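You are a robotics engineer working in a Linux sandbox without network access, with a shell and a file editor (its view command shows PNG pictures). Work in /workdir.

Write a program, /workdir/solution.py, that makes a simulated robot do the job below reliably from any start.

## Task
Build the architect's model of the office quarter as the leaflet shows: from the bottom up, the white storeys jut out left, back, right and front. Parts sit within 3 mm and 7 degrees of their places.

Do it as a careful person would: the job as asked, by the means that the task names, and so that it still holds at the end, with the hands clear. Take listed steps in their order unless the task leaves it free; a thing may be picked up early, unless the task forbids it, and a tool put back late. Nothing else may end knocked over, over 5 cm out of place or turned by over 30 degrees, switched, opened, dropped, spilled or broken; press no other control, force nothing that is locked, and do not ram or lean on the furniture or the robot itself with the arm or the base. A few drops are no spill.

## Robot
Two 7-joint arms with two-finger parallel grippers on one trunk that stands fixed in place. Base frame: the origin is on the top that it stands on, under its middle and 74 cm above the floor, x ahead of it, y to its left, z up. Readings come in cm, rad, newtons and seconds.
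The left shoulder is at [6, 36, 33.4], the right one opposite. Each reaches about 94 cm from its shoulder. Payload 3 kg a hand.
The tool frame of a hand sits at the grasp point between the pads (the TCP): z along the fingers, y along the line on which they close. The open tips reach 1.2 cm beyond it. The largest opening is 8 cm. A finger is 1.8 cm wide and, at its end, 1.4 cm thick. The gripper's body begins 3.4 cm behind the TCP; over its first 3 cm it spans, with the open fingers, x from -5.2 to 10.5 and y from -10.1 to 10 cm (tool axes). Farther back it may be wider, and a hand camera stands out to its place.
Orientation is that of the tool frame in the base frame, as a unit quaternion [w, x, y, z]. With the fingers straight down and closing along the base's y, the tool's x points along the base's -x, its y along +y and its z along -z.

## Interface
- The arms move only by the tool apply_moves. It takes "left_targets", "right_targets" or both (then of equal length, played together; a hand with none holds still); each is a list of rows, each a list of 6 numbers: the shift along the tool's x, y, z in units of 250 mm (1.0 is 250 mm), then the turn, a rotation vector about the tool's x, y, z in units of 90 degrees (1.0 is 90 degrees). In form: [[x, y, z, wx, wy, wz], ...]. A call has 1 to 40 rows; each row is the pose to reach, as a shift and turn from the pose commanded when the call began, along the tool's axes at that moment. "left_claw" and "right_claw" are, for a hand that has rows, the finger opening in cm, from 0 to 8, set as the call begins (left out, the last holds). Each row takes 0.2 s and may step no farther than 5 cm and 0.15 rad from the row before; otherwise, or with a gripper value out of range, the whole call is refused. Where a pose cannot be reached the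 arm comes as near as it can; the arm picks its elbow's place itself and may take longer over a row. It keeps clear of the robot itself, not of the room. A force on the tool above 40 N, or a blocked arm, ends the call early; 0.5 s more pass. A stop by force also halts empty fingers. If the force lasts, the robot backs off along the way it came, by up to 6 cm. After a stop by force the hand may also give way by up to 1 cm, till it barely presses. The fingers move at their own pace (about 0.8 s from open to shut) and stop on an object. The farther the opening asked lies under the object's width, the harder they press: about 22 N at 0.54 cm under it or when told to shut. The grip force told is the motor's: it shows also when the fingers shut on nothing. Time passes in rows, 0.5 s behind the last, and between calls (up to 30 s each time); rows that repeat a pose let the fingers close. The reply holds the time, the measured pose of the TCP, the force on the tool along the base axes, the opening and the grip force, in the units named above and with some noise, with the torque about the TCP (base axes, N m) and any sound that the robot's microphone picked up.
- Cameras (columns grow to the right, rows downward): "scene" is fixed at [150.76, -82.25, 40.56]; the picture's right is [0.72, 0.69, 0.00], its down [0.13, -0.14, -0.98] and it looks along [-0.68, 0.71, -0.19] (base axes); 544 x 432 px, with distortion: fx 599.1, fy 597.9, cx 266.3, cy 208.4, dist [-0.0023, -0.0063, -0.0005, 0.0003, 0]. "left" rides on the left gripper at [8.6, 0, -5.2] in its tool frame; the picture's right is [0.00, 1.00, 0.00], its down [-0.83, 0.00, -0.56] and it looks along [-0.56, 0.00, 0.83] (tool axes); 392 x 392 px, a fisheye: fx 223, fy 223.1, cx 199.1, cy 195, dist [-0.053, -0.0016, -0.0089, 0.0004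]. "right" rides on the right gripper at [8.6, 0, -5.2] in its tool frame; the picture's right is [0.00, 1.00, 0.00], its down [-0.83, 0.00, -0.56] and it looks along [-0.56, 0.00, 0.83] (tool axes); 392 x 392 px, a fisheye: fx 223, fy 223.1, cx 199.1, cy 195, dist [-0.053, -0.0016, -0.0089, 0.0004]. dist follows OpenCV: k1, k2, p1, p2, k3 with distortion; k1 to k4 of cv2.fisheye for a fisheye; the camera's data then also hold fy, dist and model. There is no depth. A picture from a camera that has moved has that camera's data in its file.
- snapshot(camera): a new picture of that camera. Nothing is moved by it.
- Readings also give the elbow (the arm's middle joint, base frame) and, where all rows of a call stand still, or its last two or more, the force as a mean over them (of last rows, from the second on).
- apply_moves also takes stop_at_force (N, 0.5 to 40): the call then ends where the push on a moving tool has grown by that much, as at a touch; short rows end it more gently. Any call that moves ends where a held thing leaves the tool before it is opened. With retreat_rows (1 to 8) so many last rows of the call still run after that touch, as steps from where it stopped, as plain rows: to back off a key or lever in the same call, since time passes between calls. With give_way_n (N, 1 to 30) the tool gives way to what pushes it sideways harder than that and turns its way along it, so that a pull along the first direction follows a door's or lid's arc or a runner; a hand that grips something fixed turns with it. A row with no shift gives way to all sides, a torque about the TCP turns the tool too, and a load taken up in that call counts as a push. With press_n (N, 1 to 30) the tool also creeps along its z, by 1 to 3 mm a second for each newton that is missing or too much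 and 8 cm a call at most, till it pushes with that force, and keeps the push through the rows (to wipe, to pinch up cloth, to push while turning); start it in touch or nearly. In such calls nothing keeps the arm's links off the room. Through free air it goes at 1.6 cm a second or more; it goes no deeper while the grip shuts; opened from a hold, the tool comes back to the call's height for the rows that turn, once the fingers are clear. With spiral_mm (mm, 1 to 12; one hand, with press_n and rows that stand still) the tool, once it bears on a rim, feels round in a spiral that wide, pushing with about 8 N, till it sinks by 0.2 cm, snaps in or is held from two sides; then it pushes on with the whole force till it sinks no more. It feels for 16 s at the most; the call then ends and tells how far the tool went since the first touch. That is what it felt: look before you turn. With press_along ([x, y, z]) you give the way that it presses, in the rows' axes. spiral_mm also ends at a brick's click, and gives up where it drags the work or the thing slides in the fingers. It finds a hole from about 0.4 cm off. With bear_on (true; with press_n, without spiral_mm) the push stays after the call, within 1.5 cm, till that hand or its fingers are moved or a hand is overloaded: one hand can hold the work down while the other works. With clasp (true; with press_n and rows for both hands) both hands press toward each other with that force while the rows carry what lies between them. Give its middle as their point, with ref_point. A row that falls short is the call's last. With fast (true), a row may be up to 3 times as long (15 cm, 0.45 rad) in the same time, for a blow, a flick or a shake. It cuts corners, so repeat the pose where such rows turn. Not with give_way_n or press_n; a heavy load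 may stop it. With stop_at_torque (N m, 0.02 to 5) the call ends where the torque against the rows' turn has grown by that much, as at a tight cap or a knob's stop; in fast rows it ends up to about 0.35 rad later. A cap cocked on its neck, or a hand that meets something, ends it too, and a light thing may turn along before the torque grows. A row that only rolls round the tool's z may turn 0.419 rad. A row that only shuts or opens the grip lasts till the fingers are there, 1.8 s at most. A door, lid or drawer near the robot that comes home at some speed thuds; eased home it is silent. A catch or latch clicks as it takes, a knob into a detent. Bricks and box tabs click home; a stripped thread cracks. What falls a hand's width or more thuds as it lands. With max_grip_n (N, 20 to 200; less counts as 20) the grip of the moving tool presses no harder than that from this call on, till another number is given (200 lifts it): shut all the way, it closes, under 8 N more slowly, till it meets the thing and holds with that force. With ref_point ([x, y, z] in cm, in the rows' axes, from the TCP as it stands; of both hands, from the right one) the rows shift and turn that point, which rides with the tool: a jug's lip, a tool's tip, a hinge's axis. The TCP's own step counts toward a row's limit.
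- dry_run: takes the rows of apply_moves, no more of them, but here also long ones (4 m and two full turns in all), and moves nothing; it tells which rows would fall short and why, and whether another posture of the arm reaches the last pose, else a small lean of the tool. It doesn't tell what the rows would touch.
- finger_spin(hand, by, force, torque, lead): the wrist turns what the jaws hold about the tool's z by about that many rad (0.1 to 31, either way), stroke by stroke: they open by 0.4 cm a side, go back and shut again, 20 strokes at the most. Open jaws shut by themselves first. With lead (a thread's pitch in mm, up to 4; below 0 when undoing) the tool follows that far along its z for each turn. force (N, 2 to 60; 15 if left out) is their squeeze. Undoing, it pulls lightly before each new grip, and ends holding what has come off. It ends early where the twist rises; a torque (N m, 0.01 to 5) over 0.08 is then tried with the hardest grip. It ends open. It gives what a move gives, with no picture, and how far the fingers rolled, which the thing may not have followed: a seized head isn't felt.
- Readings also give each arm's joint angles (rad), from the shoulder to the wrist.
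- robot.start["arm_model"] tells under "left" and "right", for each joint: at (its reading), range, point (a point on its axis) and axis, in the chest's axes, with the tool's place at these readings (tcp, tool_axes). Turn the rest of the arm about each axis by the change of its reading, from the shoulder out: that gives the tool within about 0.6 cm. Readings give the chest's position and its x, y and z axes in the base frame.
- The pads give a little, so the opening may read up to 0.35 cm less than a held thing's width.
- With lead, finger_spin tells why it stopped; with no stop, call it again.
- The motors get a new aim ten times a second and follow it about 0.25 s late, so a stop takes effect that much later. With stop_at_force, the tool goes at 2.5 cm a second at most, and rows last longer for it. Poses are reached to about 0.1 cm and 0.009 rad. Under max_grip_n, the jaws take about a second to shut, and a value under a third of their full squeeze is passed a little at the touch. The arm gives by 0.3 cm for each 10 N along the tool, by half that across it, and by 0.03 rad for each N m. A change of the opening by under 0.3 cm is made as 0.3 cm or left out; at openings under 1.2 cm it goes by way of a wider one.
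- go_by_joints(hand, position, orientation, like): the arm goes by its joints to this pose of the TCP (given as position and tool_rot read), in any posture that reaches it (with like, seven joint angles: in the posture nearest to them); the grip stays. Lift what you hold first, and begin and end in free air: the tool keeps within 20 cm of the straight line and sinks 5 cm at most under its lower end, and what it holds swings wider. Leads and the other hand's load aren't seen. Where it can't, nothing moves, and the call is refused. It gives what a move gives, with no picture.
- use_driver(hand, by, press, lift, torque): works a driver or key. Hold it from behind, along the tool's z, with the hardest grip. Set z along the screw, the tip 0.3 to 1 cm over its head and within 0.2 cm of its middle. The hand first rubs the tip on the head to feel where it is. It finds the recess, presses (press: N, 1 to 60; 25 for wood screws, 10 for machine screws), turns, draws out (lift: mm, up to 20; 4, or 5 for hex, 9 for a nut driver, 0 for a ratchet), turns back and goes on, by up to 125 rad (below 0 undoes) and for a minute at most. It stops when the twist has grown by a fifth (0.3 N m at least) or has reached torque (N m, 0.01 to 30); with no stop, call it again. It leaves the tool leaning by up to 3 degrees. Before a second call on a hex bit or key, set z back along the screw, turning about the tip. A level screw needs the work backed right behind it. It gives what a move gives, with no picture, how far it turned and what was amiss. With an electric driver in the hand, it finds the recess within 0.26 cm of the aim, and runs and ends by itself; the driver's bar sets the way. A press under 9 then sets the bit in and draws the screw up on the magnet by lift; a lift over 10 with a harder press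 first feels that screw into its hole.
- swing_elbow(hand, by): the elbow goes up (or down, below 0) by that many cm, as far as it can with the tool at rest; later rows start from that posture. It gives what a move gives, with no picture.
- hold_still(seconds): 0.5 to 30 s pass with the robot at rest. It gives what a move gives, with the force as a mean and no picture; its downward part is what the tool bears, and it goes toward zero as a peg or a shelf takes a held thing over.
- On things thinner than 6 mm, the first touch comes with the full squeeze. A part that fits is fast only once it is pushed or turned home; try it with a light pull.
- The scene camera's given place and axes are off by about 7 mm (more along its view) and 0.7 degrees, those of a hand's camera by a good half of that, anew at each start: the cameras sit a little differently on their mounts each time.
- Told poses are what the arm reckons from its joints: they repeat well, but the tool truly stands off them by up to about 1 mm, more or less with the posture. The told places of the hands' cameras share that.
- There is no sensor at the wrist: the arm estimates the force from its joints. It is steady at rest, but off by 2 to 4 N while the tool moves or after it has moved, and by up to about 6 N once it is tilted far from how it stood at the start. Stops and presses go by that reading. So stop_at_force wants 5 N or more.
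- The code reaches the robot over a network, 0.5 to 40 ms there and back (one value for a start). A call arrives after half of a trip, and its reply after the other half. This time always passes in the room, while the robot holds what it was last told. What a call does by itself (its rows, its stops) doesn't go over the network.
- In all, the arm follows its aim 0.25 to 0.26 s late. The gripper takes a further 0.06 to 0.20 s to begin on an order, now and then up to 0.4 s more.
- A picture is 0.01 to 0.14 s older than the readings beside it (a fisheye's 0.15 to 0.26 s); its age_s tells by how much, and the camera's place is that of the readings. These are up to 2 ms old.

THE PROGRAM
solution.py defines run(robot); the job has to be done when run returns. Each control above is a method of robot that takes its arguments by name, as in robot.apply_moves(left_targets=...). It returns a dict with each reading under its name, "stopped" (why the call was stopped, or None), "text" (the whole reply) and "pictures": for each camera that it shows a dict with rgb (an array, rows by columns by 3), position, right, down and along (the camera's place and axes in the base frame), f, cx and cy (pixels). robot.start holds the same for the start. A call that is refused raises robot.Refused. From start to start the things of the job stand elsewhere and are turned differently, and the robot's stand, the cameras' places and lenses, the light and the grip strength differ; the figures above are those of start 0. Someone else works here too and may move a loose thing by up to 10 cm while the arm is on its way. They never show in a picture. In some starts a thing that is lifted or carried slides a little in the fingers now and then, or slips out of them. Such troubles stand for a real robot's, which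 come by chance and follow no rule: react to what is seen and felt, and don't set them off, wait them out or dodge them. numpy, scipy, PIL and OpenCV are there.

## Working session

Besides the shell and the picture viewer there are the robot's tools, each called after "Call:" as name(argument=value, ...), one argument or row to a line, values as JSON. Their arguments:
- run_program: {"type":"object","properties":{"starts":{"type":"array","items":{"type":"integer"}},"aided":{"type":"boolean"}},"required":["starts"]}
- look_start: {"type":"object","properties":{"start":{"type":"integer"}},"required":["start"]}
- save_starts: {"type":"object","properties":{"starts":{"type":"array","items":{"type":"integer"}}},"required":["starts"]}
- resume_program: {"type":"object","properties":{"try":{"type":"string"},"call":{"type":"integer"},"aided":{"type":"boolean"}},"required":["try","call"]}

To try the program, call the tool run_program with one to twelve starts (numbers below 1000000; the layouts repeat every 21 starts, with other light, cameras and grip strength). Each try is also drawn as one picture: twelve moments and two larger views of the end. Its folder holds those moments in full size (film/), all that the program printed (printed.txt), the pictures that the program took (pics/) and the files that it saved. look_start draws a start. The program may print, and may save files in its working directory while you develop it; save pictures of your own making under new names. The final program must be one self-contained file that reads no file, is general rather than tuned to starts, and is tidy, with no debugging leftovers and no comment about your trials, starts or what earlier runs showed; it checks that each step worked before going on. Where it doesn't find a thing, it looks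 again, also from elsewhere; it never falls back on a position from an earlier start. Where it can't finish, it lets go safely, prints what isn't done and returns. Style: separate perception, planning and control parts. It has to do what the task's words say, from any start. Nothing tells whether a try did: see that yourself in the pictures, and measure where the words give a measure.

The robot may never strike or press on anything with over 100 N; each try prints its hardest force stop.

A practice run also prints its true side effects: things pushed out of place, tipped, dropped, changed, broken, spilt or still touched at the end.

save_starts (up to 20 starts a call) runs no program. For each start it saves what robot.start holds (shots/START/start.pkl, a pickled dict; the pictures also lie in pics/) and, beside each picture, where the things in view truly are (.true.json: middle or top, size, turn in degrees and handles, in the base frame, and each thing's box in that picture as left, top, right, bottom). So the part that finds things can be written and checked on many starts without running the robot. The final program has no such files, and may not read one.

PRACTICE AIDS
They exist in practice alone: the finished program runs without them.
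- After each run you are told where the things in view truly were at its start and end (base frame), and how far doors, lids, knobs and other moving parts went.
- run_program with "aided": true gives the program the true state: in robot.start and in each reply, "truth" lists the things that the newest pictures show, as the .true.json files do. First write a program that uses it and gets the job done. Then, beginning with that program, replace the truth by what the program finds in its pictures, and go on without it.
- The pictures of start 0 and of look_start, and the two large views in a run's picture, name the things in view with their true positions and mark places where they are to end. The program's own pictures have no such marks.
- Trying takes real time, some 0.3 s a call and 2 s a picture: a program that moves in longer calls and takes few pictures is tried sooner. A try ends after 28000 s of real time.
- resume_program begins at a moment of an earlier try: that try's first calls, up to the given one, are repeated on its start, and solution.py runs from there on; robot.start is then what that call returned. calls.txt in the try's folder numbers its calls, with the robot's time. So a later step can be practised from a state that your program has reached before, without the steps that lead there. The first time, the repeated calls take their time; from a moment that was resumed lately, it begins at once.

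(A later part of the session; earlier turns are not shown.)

Call:
run_program(
  starts=[64,65,68,69,75,76,80,82,83,70,77,73],
  aided=true,
)

```text
start 64: the program ran to its end; ended at 1150 s after 521 calls; force stops 0; side effects: none; picture: runs/018_start64/film.png
truly, at the start (base frame, cm): site plinth middle [49.0, 12.8, 2.2], turned 90.0 degrees; lobby block middle [64.4, -4.2, 2.4], turned 91.0 degrees; jutting storey middle [67.1, -18.4, 2.5], turned -136.0 degrees; jutting storey middle [57.5, -18.5, 2.5], turned -90.0 degrees; jutting storey middle [57.0, -7.1, 2.5], turned 90.0 degrees; jutting storey middle [48.7, -16.5, 2.5], turned -158.0 degrees; roof garden middle [47.0, -8.3, 2.1], turned -107.0 degrees; tower top middle [33.6, -15.7, 1.2], turned 158.0 degrees; spire middle [60.9, 4.8, 3.7], turned 81.0 degrees; wing floor middle [65.7, 45.8, 2.3], turned -99.0 degrees; wing floor middle [57.3, 43.3, 2.3], turned 86.0 degrees; solar roof middle [48.1, 47.5, 1.7], turned 63.0 degrees; round hall middle [65.0, 32.3, 2.4], turned 90.0 degrees; dome middle [70.9, 10.3, 2.1], turned -72.0 degrees; footbridge middle [40.9, 31.6, 2.6], turned 33.0 degrees; model tree middle [61.6, 8.5, 2.1], turned 133.0 degrees
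truly, at the end (base frame, cm): site plinth middle [49.0, 12.8, 2.2], turned 90.0 degrees; lobby block middle [45.5, 6.8, 4.2], turned 90.0 degrees; jutting storey middle [44.3, 6.8, 8.9], turned 180.0 degrees; jutting storey middle [46.9, 6.8, 13.6], turned 0.0 degrees; jutting storey middle [45.6, 8.1, 11.3], turned 90.0 degrees; jutting storey middle [45.6, 5.5, 6.5], turned -90.0 degrees; roof garden middle [45.6, 6.8, 15.6], turned -90.0 degrees; tower top middle [45.6, 6.8, 17.3], turned 180.0 degrees; spire middle [45.6, 6.8, 20.4], turned -54.0 degrees; wing floor middle [43.1, 19.6, 4.1], turned 90.0 degrees; wing floor middle [43.1, 19.5, 6.1], turned -90.0 degrees; solar roof middle [43.1, 19.6, 7.5], turned -90.0 degrees; round hall middle [54.5, 20.6, 4.2], turned 71.0 degrees; dome middle [54.6, 20.5, 6.4], turned -76.0 degrees; footbridge middle [54.0, 12.8, 3.3], turned -90.0 degrees; model tree middle [52.4, 2.8, 4.1], turned -75.0 degrees
lower wing floor: the wing floor slipped out of the fingers.
solar roof: the solar roof slipped out of the fingers.
storey jutting left: the storey slipped out of the fingers.
The model is built.
4406 s, 521 calls, 135 pictures

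start 65: the program ran to its end; ended at 1797 s after 800 calls; force stops 0; side effects: none; picture: runs/018_start65/film.png
truly, at the start (base frame, cm): site plinth middle [48.7, 13.2, 2.2], turned 91.0 degrees; lobby block middle [65.4, -6.5, 2.4], turned 96.0 degrees; jutting storey middle [65.8, -17.7, 2.5], turned 91.0 degrees; jutting storey middle [57.8, -17.9, 2.5], turned -89.0 degrees; jutting storey middle [57.1, -6.5, 2.5], turned 91.0 degrees; jutting storey middle [49.5, -18.0, 2.5], turned 94.0 degrees; roof garden middle [48.8, -6.8, 2.1], turned 83.0 degrees; tower top middle [40.2, -9.1, 2.1], turned 62.0 degrees; spire middle [60.8, 15.9, 3.7], turned -178.0 degrees; wing floor middle [69.0, 50.8, 2.1], turned 84.0 degrees; wing floor middle [56.4, 43.9, 2.3], turned 87.0 degrees; solar roof middle [48.1, 43.7, 1.7], turned 96.0 degrees; round hall middle [68.1, 34.1, 2.4], turned -91.0 degrees; dome middle [54.3, 30.3, 2.4], turned -38.0 degrees; footbridge middle [38.8, 40.2, 2.6], turned 128.0 degrees; model tree middle [62.2, 2.8, 2.3], turned -77.0 degrees
truly, at the end (base frame, cm): site plinth middle [48.7, 13.2, 2.2], turned 91.0 degrees; lobby block middle [44.8, 7.2, 4.7], turned -179.0 degrees; jutting storey middle [54.3, 38.8, 2.5], turned 180.0 degrees; jutting storey middle [44.3, 5.9, 6.9], turned -89.0 degrees; jutting storey middle [59.7, -10.6, 2.5], turned 30.0 degrees; jutting storey middle [42.6, 7.2, 9.0], turned -179.0 degrees; roof garden middle [48.8, -6.8, 2.1], turned 83.0 degrees; tower top middle [40.2, -9.1, 2.1], turned 62.0 degrees; spire middle [60.8, 15.9, 3.7], turned -178.0 degrees; wing floor middle [42.7, 19.9, 6.1], turned -89.0 degrees; wing floor middle [42.6, 19.9, 4.1], turned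 -89.0 degrees; solar roof middle [42.7, 19.9, 7.5], turned 91.0 degrees; round hall middle [54.1, 21.1, 4.2], turned -69.0 degrees; dome middle [54.1, 21.1, 6.4], turned 7.0 degrees; footbridge middle [53.7, 13.3, 3.3], turned 91.0 degrees; model tree middle [56.2, 7.6, 4.1], turned -163.0 degrees
solar roof: the hand met something on its way to the solar roof.
solar roof: the solar roof slipped out of the fingers.
tree 4: the tree slipped out of the fingers.
storey jutting front: the right arm did not get through: the arm fell short.
While recovering: the right arm did not get through: the arm fell short.
storey jutting front: the storey is not seen at its place.
storey jutting right: it does not sit right.
storey jutting right: the storey jutting right would not go home.
storey jutting right: the storey slipped out of the fingers.
storey jutting right: the storey jutting right would not go home.
storey jutting right: the storey jutting right would not go home.
storey jutting right: the storey jutting right would not go home.
^^^^^
  File "solution.py", line 2834, in new
    t = time.process_time(); r = old(*a, **k)
                                 ~~~^^^^^^^^^
  File "solution.py", line 2095, in picture
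    return View(self.robot.snapshot(camera=arm.side)["pictures"][arm.side], arm.camera, arm.tool, arm.opening)
                ~~~~~~~~~~~~~~~~~~~^^^^^^^^^^^^^^^^^
  File "solution.py", line 2821, in f
    if DBG['calls'] > 800 or time.time() - DBG['t0'] > 7500: raise RuntimeError('debug limit')
                                                             ^^^^^^^^^^^^^^^^^^^^^^^^^^^^^^^^^
RuntimeError: debug limit

6023 s, 801 calls, 232 pictures

start 68: the program did not end by itself; ended at 247 s after 87 calls; force stops 0; side effects: none; picture: runs/018_start68/film.png
truly, at the start (base frame, cm): site plinth middle [48.4, 12.1, 2.2], turned 89.0 degrees; lobby block middle [69.8, 4.7, 2.1], turned 94.0 degrees; jutting storey middle [64.9, -17.0, 2.5], turned -81.0 degrees; jutting storey middle [56.3, -19.1, 2.5], turned 118.0 degrees; jutting storey middle [56.2, -7.9, 2.5], turned 89.0 degrees; jutting storey middle [48.3, -19.1, 2.5], turned 92.0 degrees; roof garden middle [47.9, -7.9, 2.1], turned 81.0 degrees; tower top middle [41.0, -20.0, 2.1], turned -90.0 degrees; spire middle [69.6, 22.1, 2.8], turned -43.0 degrees; wing floor middle [65.2, 42.4, 2.3], turned 92.0 degrees; wing floor middle [57.5, 50.1, 2.1], turned 78.0 degrees; solar roof middle [48.7, 42.6, 1.7], turned 94.0 degrees; round hall middle [67.2, 28.2, 2.4], turned -103.0 degrees; dome middle [50.3, 33.7, 2.4], turned 9.0 degrees; footbridge middle [40.3, 35.0, 2.6], turned 50.0 degrees; model tree middle [67.4, -1.9, 2.0], turned 102.0 degrees
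truly, at the end (base frame, cm): site plinth middle [48.4, 12.1, 2.2], turned 89.0 degrees; lobby block middle [69.8, 4.7, 2.1], turned 94.0 degrees; jutting storey middle [64.9, -17.0, 2.5], turned -81.0 degrees; jutting storey middle [56.3, -19.1, 2.5], turned 118.0 degrees; jutting storey middle [56.2, -7.9, 2.5], turned 89.0 degrees; jutting storey middle [48.3, -19.1, 2.5], turned 92.0 degrees; roof garden middle [47.9, -7.9, 2.1], turned 81.0 degrees; tower top middle [41.0, -20.0, 2.1], turned -90.0 degrees; spire middle [69.6, 22.1, 2.8], turned -43.0 degrees; wing floor middle [65.2, 42.4, 2.3], turned 92.0 degrees; wing floor middle [57.5, 50.1, 2.1], turned 78.0 degrees; solar roof middle [48.7, 42.6, 1.7], turned 94.0 degrees; round hall middle [67.2, 28.2, 2.4], turned -103.0 degrees; dome middle [50.3, 33.7, 2.4], turned 9.0 degrees; footbridge middle [40.3, 35.0, 2.6], turned 50.0 degrees; model tree middle [67.4, -1.9, 2.0], turned 102.0 degrees

start 69: the program ran to its end; ended at 1164 s after 514 calls; force stops 1, the hardest at 40 N; side effects: none; picture: runs/018_start69/film.png
truly, at the start (base frame, cm): site plinth middle [49.0, 12.8, 2.2], turned 90.0 degrees; lobby block middle [67.9, -10.4, 2.4], turned -3.0 degrees; jutting storey middle [65.5, -18.4, 2.5], turned 90.0 degrees; jutting storey middle [57.5, -18.5, 2.5], turned -90.0 degrees; jutting storey middle [57.0, -7.1, 2.5], turned 90.0 degrees; jutting storey middle [49.2, -18.4, 2.5], turned 93.0 degrees; roof garden middle [48.7, -7.2, 2.1], turned 82.0 degrees; tower top middle [42.5, -8.0, 2.1], turned -78.0 degrees; spire middle [63.2, 13.6, 3.7], turned 176.0 degrees; wing floor middle [66.9, 50.1, 2.2], turned 138.0 degrees; wing floor middle [56.6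, 44.6, 2.3], turned 100.0 degrees; solar roof middle [49.0, 43.3, 1.7], turned 95.0 degrees; round hall middle [70.9, 36.7, 2.0], turned -145.0 degrees; dome middle [56.5, 32.3, 2.4], turned 90.0 degrees; footbridge middle [42.0, 42.0, 2.6], turned -63.0 degrees; model tree middle [70.4, 17.8, 2.5], turned 82.0 degrees
truly, at the end (base frame, cm): site plinth middle [49.0, 12.8, 2.2], turned 90.0 degrees; lobby block middle [45.6, 6.9, 4.2], turned 0.0 degrees; jutting storey middle [45.6, 8.2, 11.3], turned 90.0 degrees; jutting storey middle [45.6, 5.6, 6.5], turned -90.0 degrees; jutting storey middle [44.3, 6.9, 8.9], turned -180.0 degrees; jutting storey middle [46.9, 6.9, 13.6], turned 0.0 degrees; roof garden middle [45.6, 6.8, 15.6], turned 0.0 degrees; tower top middle [45.6, 6.9, 17.3], turned 0.0 degrees; spire middle [45.6, 6.8, 20.4], turned 171.0 degrees; wing floor middle [43.1, 19.7, 6.1], turned 90.0 degrees; wing floor middle [43.1, 19.7, 4.1], turned 90.0 degrees; solar roof middle [43.1, 19.6, 7.5], turned -90.0 degrees; round hall middle [54.6, 20.6, 4.2], turned -148.0 degrees; dome middle [54.6, 20.7, 6.4], turned 77.0 degrees; footbridge middle [54.1, 12.8, 3.3], turned -90.0 degrees; model tree middle [48.7, 19.9, 4.1], turned -104.0 degrees
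upper wing floor: it does not sit right.
The model is built.
4748 s, 514 calls, 138 pictures

start 75: the program ran to its end; ended at 1133 s after 505 calls; force stops 0; side effects: none; picture: runs/018_start75/film.png
truly, at the start (base frame, cm): site plinth middle [48.5, 10.9, 2.2], turned 90.0 degrees; lobby block middle [64.9, -11.3, 2.4], turned 118.0 degrees; jutting storey middle [65.0, -20.3, 2.5], turned 90.0 degrees; jutting storey middle [57.0, -20.4, 2.5], turned -90.0 degrees; jutting storey middle [56.5, -9.0, 2.5], turned 90.0 degrees; jutting storey middle [48.7, -20.3, 2.5], turned 93.0 degrees; roof garden middle [48.2, -9.1, 2.1], turned 82.0 degrees; tower top middle [36.2, -15.8, 1.9], turned 141.0 degrees; spire middle [57.5, 35.2, 3.7], turned 148.0 degrees; wing floor middle [69.5, 41.2, 2.2], turned 80.0 degrees; wing floor middle [60.1, 45.4, 2.3], turned 178.0 degrees; solar roof middle [47.1, 36.8, 1.7], turned 135.0 degrees; round hall middle [68.8, 8.6, 2.4], turned -180.0 degrees; dome middle [56.0, 30.4, 2.4], turned 90.0 degrees; footbridge middle [39.8, 45.4, 2.6], turned 22.0 degrees; model tree middle [61.3, 5.0, 2.2], turned -99.0 degrees
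truly, at the end (base frame, cm): site plinth middle [48.5, 10.9, 2.2], turned 90.0 degrees; lobby block middle [45.1, 4.9, 4.2], turned 90.0 degrees; jutting storey middle [46.4, 4.9, 13.6], turned 0.0 degrees; jutting storey middle [45.1, 3.7, 6.5], turned -90.0 degrees; jutting storey middle [43.8, 4.9, 8.9], turned 180.0 degrees; jutting storey middle [45.1, 6.2, 11.3], turned 90.0 degrees; roof garden middle [45.1, 4.9, 15.6], turned 90.0 degrees; tower top middle [45.1, 4.8, 17.3], turned -180.0 degrees; spire middle [45.1, 4.8, 20.4], turned 98.0 degrees; wing floor middle [42.6, 17.7, 6.1], turned -90.0 degrees; wing floor middle [42.6, 17.7, 4.1], turned 90.0 degrees; solar roof middle [42.6, 17.7, 7.5], turned 90.0 degrees; round hall middle [54.0, 18.7, 4.2], turned 169.0 degrees; dome middle [54.1, 18.6, 6.4], turned 49.0 degrees; footbridge middle [53.5, 10.9, 3.3], turned 90.0 degrees; model tree middle [55.9, 5.1, 4.1], turned 0.0 degrees
footbridge: the footbridge slipped out of the fingers.
storey jutting right: the storey slipped out of the fingers.
The model is built.
4125 s, 505 calls, 141 pictures

start 76: the program ran to its end; ended at 887 s after 415 calls; force stops 0; side effects: none; picture: runs/018_start76/film.png
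truly, at the start (base frame, cm): site plinth middle [49.0, 12.8, 2.2], turned 90.0 degrees; lobby block middle [66.5, -4.9, 2.4], turned -66.0 degrees; jutting storey middle [65.5, -18.4, 2.5], turned 90.0 degrees; jutting storey middle [57.5, -18.5, 2.5], turned -90.0 degrees; jutting storey middle [57.0, -7.1, 2.5], turned 90.0 degrees; jutting storey middle [49.2, -18.4, 2.5], turned 93.0 degrees; roof garden middle [48.7, -7.2, 2.1], turned 82.0 degrees; tower top middle [37.8, -14.5, 2.1], turned 13.0 degrees; spire middle [62.7, 11.2, 3.7], turned 165.0 degrees; wing floor middle [70.6, 42.5, 2.0], turned 77.0 degrees; wing floor middle [57.3, 43.3, 2.3], turned 86.0 degrees; solar roof middle [50.1, 46.9, 1.7], turned -102.0 degrees; round hall middle [52.4, 29.6, 2.4], turned -144.0 degrees; dome middle [48.9, 37.2, 2.4], turned 83.0 degrees; footbridge middle [37.2, 39.2, 2.2], turned -35.0 degrees; model tree middle [68.7, 1.5, 2.0], turned -6.0 degrees
truly, at the end (base frame, cm): site plinth middle [49.0, 12.8, 2.2], turned 90.0 degrees; lobby block middle [45.6, 6.8, 4.2], turned -90.0 degrees; jutting storey middle [45.5, 8.2, 11.3], turned 90.0 degrees; jutting storey middle [45.6, 5.5, 6.5], turned -90.0 degrees; jutting storey middle [44.3, 6.9, 8.9], turned -180.0 degrees; jutting storey middle [46.9, 6.9, 13.6], turned 0.0 degrees; roof garden middle [45.5, 6.8, 15.6], turned 90.0 degrees; tower top middle [45.5, 6.8, 17.3], turned 0.0 degrees; spire middle [45.5, 6.8, 20.4], turned -145.0 degrees; wing floor middle [43.0, 19.6, 6.1], turned -90.0 degrees; wing floor middle [43.0, 19.6, 4.1], turned -90.0 degrees; solar roof middle [43.0, 19.6, 7.5], turned 90.0 degrees; round hall middle [54.5, 20.6, 4.2], turned -81.0 degrees; dome middle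 [54.6, 20.6, 6.4], turned 74.0 degrees; footbridge middle [54.0, 12.8, 3.3], turned -90.0 degrees; model tree middle [56.5, 7.0, 4.1], turned 31.0 degrees
The model is built.
3714 s, 415 calls, 105 pictures

start 80: the program ran to its end; ended at 1295 s after 571 calls; force stops 0; side effects: none; picture: runs/018_start80/film.png
truly, at the start (base frame, cm): site plinth middle [49.0, 12.8, 2.2], turned 90.0 degrees; lobby block middle [65.0, -9.4, 2.4], turned 159.0 degrees; jutting storey middle [65.5, -18.4, 2.5], turned 90.0 degrees; jutting storey middle [57.8, -18.8, 2.5], turned 95.0 degrees; jutting storey middle [57.0, -7.1, 2.5], turned 90.0 degrees; jutting storey middle [49.2, -18.4, 2.5], turned 93.0 degrees; roof garden middle [47.9, -8.1, 2.1], turned -64.0 degrees; tower top middle [36.0, -19.8, 1.7], turned -66.0 degrees; spire middle [48.1, 29.7, 3.7], turned 38.0 degrees; wing floor middle [65.5, 43.3, 2.3], turned 93.0 degrees; wing floor middle [57.3, 43.3, 2.3], turned 86.0 degrees; solar roof middle [49.0, 43.3, 1.7], turned 95.0 degrees; round hall middle [70.2, 32.0, 2.2], turned -81.0 degrees; dome middle [59.3, 32.9, 2.4], turned 139.0 degrees; footbridge middle [39.1, 33.1, 2.6], turned -120.0 degrees; model tree middle [68.2, -0.8, 2.1], turned -16.0 degrees
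truly, at the end (base frame, cm): site plinth middle [49.0, 12.8, 2.2], turned 90.0 degrees; lobby block middle [45.5, 6.8, 4.2], turned -180.0 degrees; jutting storey middle [46.9, 6.9, 13.6], turned 0.0 degrees; jutting storey middle [45.6, 8.2, 11.3], turned 90.0 degrees; jutting storey middle [44.3, 6.9, 8.9], turned -180.0 degrees; jutting storey middle [45.6, 5.5, 6.5], turned -90.0 degrees; roof garden middle [45.6, 6.9, 15.6], turned -180.0 degrees; tower top middle [45.6, 6.9, 17.3], turned -90.0 degrees; spire middle [45.6, 6.9, 20.4], turned 2.0 degrees; wing floor middle [43.0, 19.6, 6.1], turned 90.0 degrees; wing floor middle [43.0, 19.6, 4.1], turned -90.0 degrees; solar roof middle [43.0, 19.6, 7.5], turned -90.0 degrees; round hall middle [54.5, 20.6, 4.2], turned 160.0 degrees; dome middle [54.5, 20.6, 6.4], turned 145.0 degrees; footbridge middle [54.0, 12.8, 3.3], turned 90.0 degrees; model tree middle [56.4, 7.0, 4.1], turned 105.0 degrees
tree 2: the tree is not where it was.
tree 2: the tree is not where it was.
storey jutting right: the storey is not where it was.
The model is built.
4477 s, 571 calls, 164 pictures

start 82: the program ran to its end; ended at 985 s after 457 calls; force stops 0; side effects: none; picture: runs/018_start82/film.png
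truly, at the start (base frame, cm): site plinth middle [49.0, 12.8, 2.2], turned 90.0 degrees; lobby block middle [68.0, -4.9, 2.4], turned 155.0 degrees; jutting storey middle [65.5, -18.4, 2.5], turned 90.0 degrees; jutting storey middle [57.5, -18.5, 2.5], turned -90.0 degrees; jutting storey middle [57.0, -7.1, 2.5], turned 90.0 degrees; jutting storey middle [49.2, -18.4, 2.5], turned 93.0 degrees; roof garden middle [48.7, -7.2, 2.1], turned 82.0 degrees; tower top middle [36.1, -3.6, 1.7], turned 175.0 degrees; spire middle [68.3, 11.5, 3.7], turned -86.0 degrees; wing floor middle [67.8, 39.5, 2.3], turned -59.0 degrees; wing floor middle [54.8, 47.5, 2.3], turned 104.0 degrees; solar roof middle [47.4, 50.9, 1.5], turned -79.0 degrees; round hall middle [70.2, 27.0, 2.2], turned -131.0 degrees; dome middle [56.5, 32.3, 2.4], turned 90.0 degrees; footbridge middle [38.0, 40.3, 2.2], turned -165.0 degrees; model tree middle [69.2, 3.4, 2.0], turned -69.0 degrees
truly, at the end (base frame, cm): site plinth middle [49.0, 12.8, 2.2], turned 90.0 degrees; lobby block middle [45.5, 6.9, 4.2], turned 180.0 degrees; jutting storey middle [46.9, 6.8, 13.6], turned 0.0 degrees; jutting storey middle [45.6, 5.6, 6.5], turned -90.0 degrees; jutting storey middle [45.6, 8.2, 11.3], turned 90.0 degrees; jutting storey middle [44.3, 6.9, 8.9], turned -180.0 degrees; roof garden middle [45.6, 6.8, 15.6], turned 0.0 degrees; tower top middle [45.6, 6.8, 17.3], turned -180.0 degrees; spire middle [45.6, 6.8, 20.4], turned -117.0 degrees; wing floor middle [43.1, 19.6, 4.1], turned -90.0 degrees; wing floor middle [43.1, 19.6, 6.1], turned 89.0 degrees; solar roof middle [43.1, 19.6, 7.5], turned 89.0 degrees; round hall middle [54.5, 20.6, 4.2], turned -149.0 degrees; dome middle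 [54.6, 20.6, 6.4], turned 89.0 degrees; footbridge middle [54.0, 12.8, 3.3], turned 90.0 degrees; model tree middle [52.4, 2.8, 4.1], turned -28.0 degrees
The model is built.
3994 s, 457 calls, 120 pictures

start 83: the program ran to its end; ended at 897 s after 415 calls; force stops 0; side effects: none; picture: runs/018_start83/film.png
truly, at the start (base frame, cm): site plinth middle [49.2, 9.1, 2.2], turned 89.0 degrees; lobby block middle [69.7, -9.9, 2.3], turned 20.0 degrees; jutting storey middle [65.0, -22.5, 2.5], turned 89.0 degrees; jutting storey middle [57.0, -22.4, 2.5], turned -91.0 degrees; jutting storey middle [56.7, -7.7, 2.5], turned -177.0 degrees; jutting storey middle [48.7, -22.1, 2.5], turned 92.0 degrees; roof garden middle [48.4, -10.9, 2.1], turned 81.0 degrees; tower top middle [38.6, -20.2, 2.1], turned 174.0 degrees; spire middle [62.5, 20.5, 3.7], turned 88.0 degrees; wing floor middle [66.8, 44.4, 2.3], turned -50.0 degrees; wing floor middle [58.2, 39.4, 2.3], turned 85.0 degrees; solar roof middle [49.9, 39.6, 1.7], turned 94.0 degrees; round hall middle [65.7, 28.2, 2.4], turned 89.0 degrees; dome middle [54.4, 26.0, 2.4], turned -122.0 degrees; footbridge middle [38.2, 31.9, 2.2], turned -126.0 degrees; model tree middle [57.4, -29.1, 2.5], turned 126.0 degrees
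truly, at the end (base frame, cm): site plinth middle [49.2, 9.1, 2.2], turned 89.0 degrees; lobby block middle [45.6, 3.2, 4.2], turned 89.0 degrees; jutting storey middle [44.4, 3.2, 8.9], turned 179.0 degrees; jutting storey middle [45.6, 1.9, 6.5], turned -91.0 degrees; jutting storey middle [46.9, 3.2, 13.6], turned -1.0 degrees; jutting storey middle [45.7, 4.5, 11.3], turned 89.0 degrees; roof garden middle [45.6, 3.2, 15.6], turned 89.0 degrees; tower top middle [45.6, 3.2, 17.3], turned -91.0 degrees; spire middle [45.6, 3.2, 20.4], turned 52.0 degrees; wing floor middle [43.5, 16.0, 6.1], turned -91.0 degrees; wing floor middle [43.4, 16.0, 4.1], turned -91.0 degrees; solar roof middle [43.5, 16.0, 7.5], turned 89.0 degrees; round hall middle [54.9, 16.7, 4.2], turned 64.0 degrees; dome middle [55.0, 16.7, 6.4], turned -49.0 degrees; footbridge middle [54.3, 9.0, 3.3], turned 89.0 degrees; model tree middle [49.0, 16.1, 4.1], turned -152.0 degrees
The model is built.
3797 s, 415 calls, 110 pictures

start 70: the program ran to its end; ended at 1872 s after 800 calls; force stops 0; side effects: model storey2 is still touched; picture: runs/018_start70/film.png
truly, at the start (base frame, cm): site plinth middle [49.0, 12.8, 2.2], turned 90.0 degrees; lobby block middle [65.3, -7.2, 2.4], turned 95.0 degrees; jutting storey middle [65.5, -18.4, 2.5], turned 90.0 degrees; jutting storey middle [57.5, -18.5, 2.5], turned -90.0 degrees; jutting storey middle [57.0, -7.1, 2.5], turned 90.0 degrees; jutting storey middle [48.9, -22.2, 2.5], turned -124.0 degrees; roof garden middle [47.6, -12.7, 2.1], turned 133.0 degrees; tower top middle [33.7, -14.7, 1.2], turned 12.0 degrees; spire middle [71.9, 7.3, 0.6], turned -103.0 degrees; wing floor middle [65.5,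 43.3, 2.3], turned 93.0 degrees; wing floor middle [57.3, 43.3, 2.3], turned 86.0 degrees; solar roof middle [48.0, 49.7, 1.7], turned -117.0 degrees; round hall middle [70.5, 25.5, 2.1], turned 120.0 degrees; dome middle [70.6, 12.7, 2.1], turned 174.0 degrees; footbridge middle [39.6, 35.7, 2.6], turned -18.0 degrees; model tree middle [68.0, 17.3, 2.3], turned 132.0 degrees
truly, at the end (base frame, cm): site plinth middle [49.0, 12.8, 2.2], turned 90.0 degrees; lobby block middle [45.5, 6.8, 4.2], turned 180.0 degrees; jutting storey middle [65.5, -18.4, 2.5], turned 90.0 degrees; jutting storey middle [57.5, -18.5, 2.5], turned -90.0 degrees; jutting storey middle [44.3, 6.8, 8.9], turned 180.0 degrees; jutting storey middle [45.5, 5.5, 6.5], turned -90.0 degrees; roof garden middle [47.6, -12.7, 2.1], turned 133.0 degrees; tower top middle [33.7, -14.7, 1.2], turned 12.0 degrees; spire middle [71.9, 7.3, 0.6], turned -103.0 degrees; wing floor middle [43.1, 19.6, 6.1], turned 90.0 degrees; wing floor middle [43.0, 19.6, 4.1], turned -90.0 degrees; solar roof middle [43.1, 19.6, 7.5], turned 90.0 degrees; round hall middle [54.6, 20.6, 4.2], turned 122.0 degrees; dome middle [54.6, 20.5, 6.4], turned -178.0 degrees; footbridge middle [54.0, 12.7, 3.3], turned -90.0 degrees; model tree middle [52.4, 2.8, 4.1], turned -14.0 degrees
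tree 2: the hand met something on its way to the tree.
tree 3: the hand met something on its way to the tree.
tree 4: the hand met something on its way to the tree.
tree 4: the hand met something on its way to the tree.
tree 4: the hand met something on its way to the tree.
tree 4: the hand met something on its way to the tree.
tree 4: the hand met something on its way to the tree.
tree 4: the hand met something on its way to the tree.
tree 4: the hand met something on its way to the tree.
tree 4: the hand met something on its way to the tree.
tree 4: the hand met something on its way to the tree.
tree 4: the hand met something on its way to the tree.
tree 4: the hand met something on its way to the tree.
tree 4: the hand met something on its way to the tree.
, in set_opening
    self.play(arm, [arm.commanded] * 2, opening)
    ~~~~~~~~~^^^^^^^^^^^^^^^^^^^^^^^^^^^^^^^^^^^
  File "solution.py", line 2128, in play
    stopped = self.command("apply_moves", **{f"{arm.side}_targets": rows.tolist()}, **options)
  File "solution.py", line 2110, in command
    reply = getattr(self.robot, name)(**arguments)
  File "solution.py", line 2821, in f
    if DBG['calls'] > 800 or time.time() - DBG['t0'] > 7500: raise RuntimeError('debug limit')
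                                                             ^^^^^^^^^^^^^^^^^^^^^^^^^^^^^^^^^
RuntimeError: debug limit

5630 s, 801 calls, 259 pictures

start 77: the program ran to its end; ended at 1218 s after 549 calls; force stops 0; side effects: none; picture: runs/018_start77/film.png
truly, at the start (base frame, cm): site plinth middle [48.9, 12.0, 2.2], turned 90.0 degrees; lobby block middle [65.3, -7.9, 2.4], turned 95.0 degrees; jutting storey middle [65.6, -19.1, 2.5], turned 90.0 degrees; jutting storey middle [57.6, -19.3, 2.5], turned -90.0 degrees; jutting storey middle [57.0, -7.9, 2.5], turned 90.0 degrees; jutting storey middle [47.3, -22.5, 2.5], turned -67.0 degrees; roof garden middle [48.7, -8.0, 2.1], turned 82.0 degrees; tower top middle [36.4, -20.4, 1.8], turned -5.0 degrees; spire middle [73.3, 23.1, 0.7], turned 90.0 degrees; wing floor middle [68.2, 46.9, 2.3], turned -145.0 degrees; wing floor middle [57.1, 42.5, 2.3], turned 86.0 degrees; solar roof middle [47.2, 44.2, 1.7], turned -45.0 degrees; round hall middle [50.1, 28.6, 2.4], turned -20.0 degrees; dome middle [57.3, 28.5, 2.4], turned 178.0 degrees; footbridge middle [39.7, 39.5, 2.6], turned -93.0 degrees; model tree middle [68.2, 0.5, 2.0], turned 33.0 degrees
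truly, at the end (base frame, cm): site plinth middle [48.8, 12.0, 2.2], turned 91.0 degrees; lobby block middle [45.4, 6.0, 4.2], turned -179.0 degrees; jutting storey middle [45.4, 7.3, 11.3], turned 91.0 degrees; jutting storey middle [46.7, 6.0, 13.6], turned 1.0 degrees; jutting storey middle [44.1, 6.0, 8.9], turned -179.0 degrees; jutting storey middle [45.4, 4.7, 6.5], turned -89.0 degrees; roof garden middle [45.4, 6.0, 15.6], turned 91.0 degrees; tower top middle [45.4, 6.0, 17.3], turned 1.0 degrees; spire middle [45.4, 6.0, 20.4], turned -140.0 degrees; wing floor middle [42.8, 18.7, 4.1], turned 91.0 degrees; wing floor middle [42.8, 18.8, 6.1], turned -89.0 degrees; solar roof middle [42.8, 18.7, 7.5], turned -89.0 degrees; round hall middle [54.2, 19.9, 4.2], turned 94.0 degrees; dome middle [54.3, 19.9, 6.4], turned 124.0 degrees; footbridge middle [53.8, 12.1, 3.3], turned 91.0 degrees; model tree middle [52.3, 2.1, 4.1], turned -69.0 degrees
tree 1: it does not sit right.
storey jutting left: the storey is not where it was.
The model is built.
4599 s, 549 calls, 148 pictures

start 73: the program ran to its end; ended at 1180 s after 509 calls; force stops 0; side effects: none; picture: runs/018_start73/film.png
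truly, at the start (base frame, cm): site plinth middle [47.6, 9.3, 2.2], turned -3.0 degrees; lobby block middle [69.4, -7.4, 2.4], turned -115.0 degrees; jutting storey middle [65.5, -18.3, 2.5], turned 90.0 degrees; jutting storey middle [57.5, -18.4, 2.5], turned -90.0 degrees; jutting storey middle [58.6, -7.4, 2.5], turned 96.0 degrees; jutting storey middle [49.2, -18.2, 2.5], turned 93.0 degrees; roof garden middle [48.7, -7.0, 2.1], turned 82.0 degrees; tower top middle [36.3, -10.9, 1.8], turned 139.0 degrees; spire middle [61.1, 2.7, 2.2], turned 55.0 degrees; wing floor middle [66.3, 41.3, 2.3], turned -161.0 degrees; wing floor middle [57.6, 43.4, 2.3], turned 86.0 degrees; solar roof middle [47.4, 45.9, 1.7], turned -163.0 degrees; round hall middle [65.2, 32.4, 2.4], turned 90.0 degrees; dome middle [51.7, 27.9, 2.4], turned 124.0 degrees; footbridge middle [39.2, 30.2, 2.6], turned -44.0 degrees; model tree middle [68.2, -0.4, 2.0], turned 131.0 degrees
truly, at the end (base frame, cm): site plinth middle [47.6, 9.3, 2.2], turned -3.0 degrees; lobby block middle [41.9, 13.1, 4.2], turned 177.0 degrees; jutting storey middle [41.9, 11.8, 13.6], turned -93.0 degrees; jutting storey middle [43.2, 13.0, 11.3], turned -3.0 degrees; jutting storey middle [40.6, 13.2, 6.5], turned 177.0 degrees; jutting storey middle [42.0, 14.4, 8.9], turned 87.0 degrees; roof garden middle [42.0, 13.0, 15.6], turned 87.0 degrees; tower top middle [42.0, 13.0, 17.3], turned 177.0 degrees; spire middle [42.0, 13.0, 20.4], turned 22.0 degrees; wing floor middle [54.8, 14.8, 4.1], turned 177.0 degrees; wing floor middle [54.8, 14.8, 6.1], turned -3.0 degrees; solar roof middle [54.8, 14.8, 7.5], turned 177.0 degrees; round hall middle [55.1, 3.3, 4.2], turned 48.0 degrees; dome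 middle [55.2, 3.4, 6.4], turned 121.0 degrees; footbridge middle [47.4, 4.3, 3.3], turned 176.0 degrees; model tree middle [37.4, 6.4, 4.1], turned -48.0 degrees
The model is built.
4324 s, 509 calls, 140 pictures
```

```bash
cd /workdir/runs/018_start68; ls | head -60 | tr '\n' ' '; cat printed.txt; tail -n 30 log.txt | cut -c1-220; tail -n 4 calls.txt; free -m
```

```text
calls.txt film film.png log.txt pics printed.txt solution.py v000.pkl v001.pkl v002.pkl v003.pkl v004.pkl v005.pkl v006.pkl v007.pkl v008.pkl v009.pkl v010.pkl v011.pkl v012.pkl v013.pkl v014.pkl v015.pkl v016.pkl v017.pkl v018.pkl v019.pkl v020.pkl v021.pkl v022.pkl v023.pkl v024.pkl v025.pkl v026.pkl v027.pkl v028.pkl v029.pkl v030.pkl v031.pkl v032.pkl v033.pkl v034.pkl v035.pkl v036.pkl       0.51 [65.36 42.48  0.91] lean 0.0 yaw 92.1 truth d [ 0.16  0.08 -0.04] tilt 0/0.0 dyaw 0.1 
      0.46 [57.59 49.85  0.78] lean 9.1 yaw 77.5 truth d [ 0.08 -0.04  0.01] tilt 9/9.1 dyaw -0.5
[670 c64 p28] find solar roof 1.6s 
      0.56 [48.79 42.64  1.05] lean 0.0 yaw 94.2 truth d [0.09 0.04 0.1 ] tilt 0/0.0 dyaw 0.2
[671 c64 p28] find dome 1.1s 
      0.62 [50.41 33.72  1.01] lean 1.8 yaw -169.8 truth d [ 0.08 -0.01  0.11] tilt 0/1.8 dyaw -0.0
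[688 c64 p28] find footbridge 14.3s 
      0.44 [40.42 35.04  0.91] lean 0.0 yaw 49.7 truth d [ 0.12  0.04 -0.04] tilt 0/0.0 dyaw -0.3
[788 c71 p31] look_closer 
      0.38 [40.43 34.99  0.9 ] lean 0.0 yaw 49.5 truth d [ 0.13 -0.01 -0.05] tilt 0/0.0 dyaw -0.5
[792 c71 p31] find tower top 1.5s 
      0.46 [ 41.16 -20.     1.06] lean 3.5 yaw 89.9 truth d [0.08 0.02 0.16] tilt 0/3.5 dyaw -0.1
[795 c71 p31] find roof garden 1.3s 
      0.55 [47.88 -7.85  1.05] lean 0.7 yaw 81.5 truth d [-0.02  0.04  0.1 ] tilt 0/0.7 dyaw 0.5
[803 c71 p31] find tree 4.9s 
      0.59 [63.35 34.75  2.  ] lean 89.2 yaw 95.3 truth far 
      0.57 [69.73 12.06  0.01] lean 0.0 yaw -6.8 truth far 
      0.56 [64.96 -2.4   2.  ] lean 88.5 yaw 101.7 truth d [0.01 0.02 0.06] tilt 90/88.5 dyaw 0.0 
      0.55 [64.33 16.61  2.78] lean 99.4 yaw -124.8 truth far
[898 c79 p34] look_closer 
      0.59 [63.35 34.75  2.  ] lean 89.2 yaw 95.3 truth far 
      0.57 [69.73 12.06  0.01] lean 0.0 yaw -6.8 truth far 
      0.56 [64.96 -2.4   2.  ] lean 88.5 yaw 101.7 truth d [0.01 0.02 0.06] tilt 90/88.5 dyaw 0.0 
      0.47 [64.29 16.54  2.84] lean 100.2 yaw -123.7 truth far
[911 c79 p34] find lobby block 7.1s 
      0.40 [69.44  4.68  0.88] lean 14.6 yaw 4.4 truth d [ 0.   -0.02  0.18] tilt 14/14.6 dyaw 0.4
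[1000 c87 p37] look_closer 
      0.40 [69.46  4.68  0.76] lean 14.1 yaw 94.2 truth d [ 0.01 -0.04  0.07] tilt 14/14.1 dyaw 0.2
[1002 c87 p37] find round hall 1.5s 
      0.63 [67.27 28.26  1.  ] lean 2.4 yaw 3.1 truth d [0.03 0.02 0.05] tilt 0/2.4 dyaw -0.0
84 239.4 s snapshot
85 243.4 s apply_moves
86 247.4 s apply_moves
87 247.4 s snapshot
               total        used        free      shared  buff/cache   available
Mem:            3984         436        2823          13         966        3548
Swap:              0           0           0
```

```bash
cd /workdir; cat dev/seg.sh dev/sum.sh; grep -n "TROUBLE\|stopped\|UNWIND\|elbow" runs/018_start65/log.txt | grep -v "grown by\|touch" | cut -c1-240 | head -30
```

```text
#!/bin/bash
# seg.sh RUN FROMCALL TOCALL : compact log segment
awk -v a=$2 -v b=$3 '/^\[[0-9]+ c/{c=substr($2,2)+0} c>=a && c<=b' /workdir/runs/$1/log.txt | grep -v "stopped: stopped in row.*force on the tool ch" | grep -vE "${4:-zzzz}" | sed -E 's/^\[[0-9]+ /[/; s/ +/ /g; s/-?0\. /0 /g' | cut -c1-${5:-170}
#!/bin/bash
# sum.sh LOGDIR : plans that are not plain, and troubles
grep -E "TROUBLE|RESCUE|FAKE|INSPECT|route|PLAN|Error|stands_home False|plinth False|meet (left|right)" $1/log.txt | awk '!(/PLAN/ && /seats True/ && $(NF-3)<5)' | grep -v "the job ends" | awk '!(/meet/ && m++%2)' | cut -c1-${2:-140}
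43:[938 c86 p36]   elbow left [-0.31 -0.23  0.    2.4   0.    0.96 -1.88]
59:[1247 c101 p39]    stopped: stopped in row 9 (left hand): the force on the tool changed  ..  as was asked; the commanded pose now lies on the row's line, as far along as the tool got
61:[1272 c102 p39]    stopped: stopped in row 8 (left hand): the force on the tool changed  ..  as was asked; the commanded pose now lies on the row's line, as far along as the tool got
67:[1303 c106 p40]    stopped: stopped in row 5 (left hand): the force on the tool changed  ..  as was asked; the commanded pose now lies on the row's line, as far along as the tool got
69:[1342 c107 p40]    stopped: stopped in row 13 (left hand): the force on the tool changed ..  as was asked; the commanded pose now lies on the row's line, as far along as the tool got
88:[1516 c122 p43]    stopped: stopped in row 12 (left hand): the force on the tool changed ..  as was asked; the commanded pose now lies on the row's line, as far along as the tool got
104:[1601 c130 p45]    stopped: stopped in row 13 (left hand): the force on the tool changed ..  as was asked; the commanded pose now lies on the row's line, as far along as the tool got
106:[1612 c131 p45] TROUBLE the hand met something on its way to the solar roof [48.12 43.69  1.69]
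124:[1754 c147 p50]    stopped: stopped in row 5 (left hand): the held thing left the tool;  .. ow 5 (left hand): the held thing left the tool; the commanded pose is now the measured one
125:[1754 c147 p50] TROUBLE the solar roof slipped out of the fingers [54.72 40.29  4.11]
147:[1863 c166 p56]    stopped: stopped in row 12 (left hand): the force on the tool changed ..  as was asked; the commanded pose now lies on the row's line, as far along as the tool got
159:[1880 c171 p57]   elbow left [-0.33 -0.23  0.01  2.4   0.01  0.97 -1.87]
166:[1933 c181 p59]    stopped: stopped in row 13 (left hand): the force on the tool changed ..  as was asked; the commanded pose now lies on the row's line, as far along as the tool got
186:[2002 c194 p62]    stopped: stopped in row 14 (left hand): the force on the tool changed ..  as was asked; the commanded pose now lies on the row's line, as far along as the tool got
204:[2092 c207 p65]    stopped: stopped in row 17 (left hand): the force on the tool changed ..  as was asked; the commanded pose now lies on the row's line, as far along as the tool got
230:[2240 c234 p71]   elbow left [-0.33 -0.22  0.02  2.39  0.    0.98 -1.88]
233:[2284 c238 p72]    stopped: stopped in row 16 (right hand): the force on the tool change ..  as was asked; the commanded pose now lies on the row's line, as far along as the tool got
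252:[2377 c248 p74]   elbow right [-0.16 -0.27 -0.02  2.44 -0.    0.96 -1.75]
267:[2589 c276 p80]    stopped: stopped in row 10 (right hand): the force on the tool change ..  as was asked; the commanded pose now lies on the row's line, as far along as the tool got
273:[2627 c280 p81]    stopped: stopped in row 6 (right hand): the force on the tool changed ..  as was asked; the commanded pose now lies on the row's line, as far along as the tool got
275:[2655 c281 p81]    stopped: stopped in row 2 (right hand): it sank and bears again, or i .. ank and bears again, or is held from two sides; the commanded pose is now the measured one
294:[2712 c290 p83]   elbow right [-0.16 -0.27 -0.02  2.44 -0.01  0.96 -1.74]
304:[2784 c303 p86]    stopped: stopped in row 11 (left hand): the force on the tool changed ..  as was asked; the commanded pose now lies on the row's line, as far along as the tool got
329:[3047 c334 p93]    stopped: stopped in row 17 (right hand): the force on the tool change ..  as was asked; the commanded pose now lies on the row's line, as far along as the tool got
349:[3133 c343 p95]   elbow right [-0.16 -0.27 -0.02  2.45 -0.01  0.96 -1.75]
362:[3245 c356 p98]    stopped: stopped in row 12 (left hand): the force on the tool changed ..  as was asked; the commanded pose now lies on the row's line, as far along as the tool got
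378:[3336 c370 p101]    stopped: stopped in row 9 (left hand): the held thing left the tool;  .. ow 9 (left hand): the held thing left the tool; the commanded pose is now the measured one
379:[3336 c370 p101] TROUBLE the tree slipped out of the fingers [58.6  28.81 11.27]
380:[3354 c372 p101]   elbow left [-0.31 -0.22  0.01  2.39  0.    0.98 -1.88]
416:[3623 c411 p115]    stopped: stopped in row 11 (left hand): the force on the tool changed ..  as was asked; the commanded pose now lies on the row's line, as far along as the tool got
```

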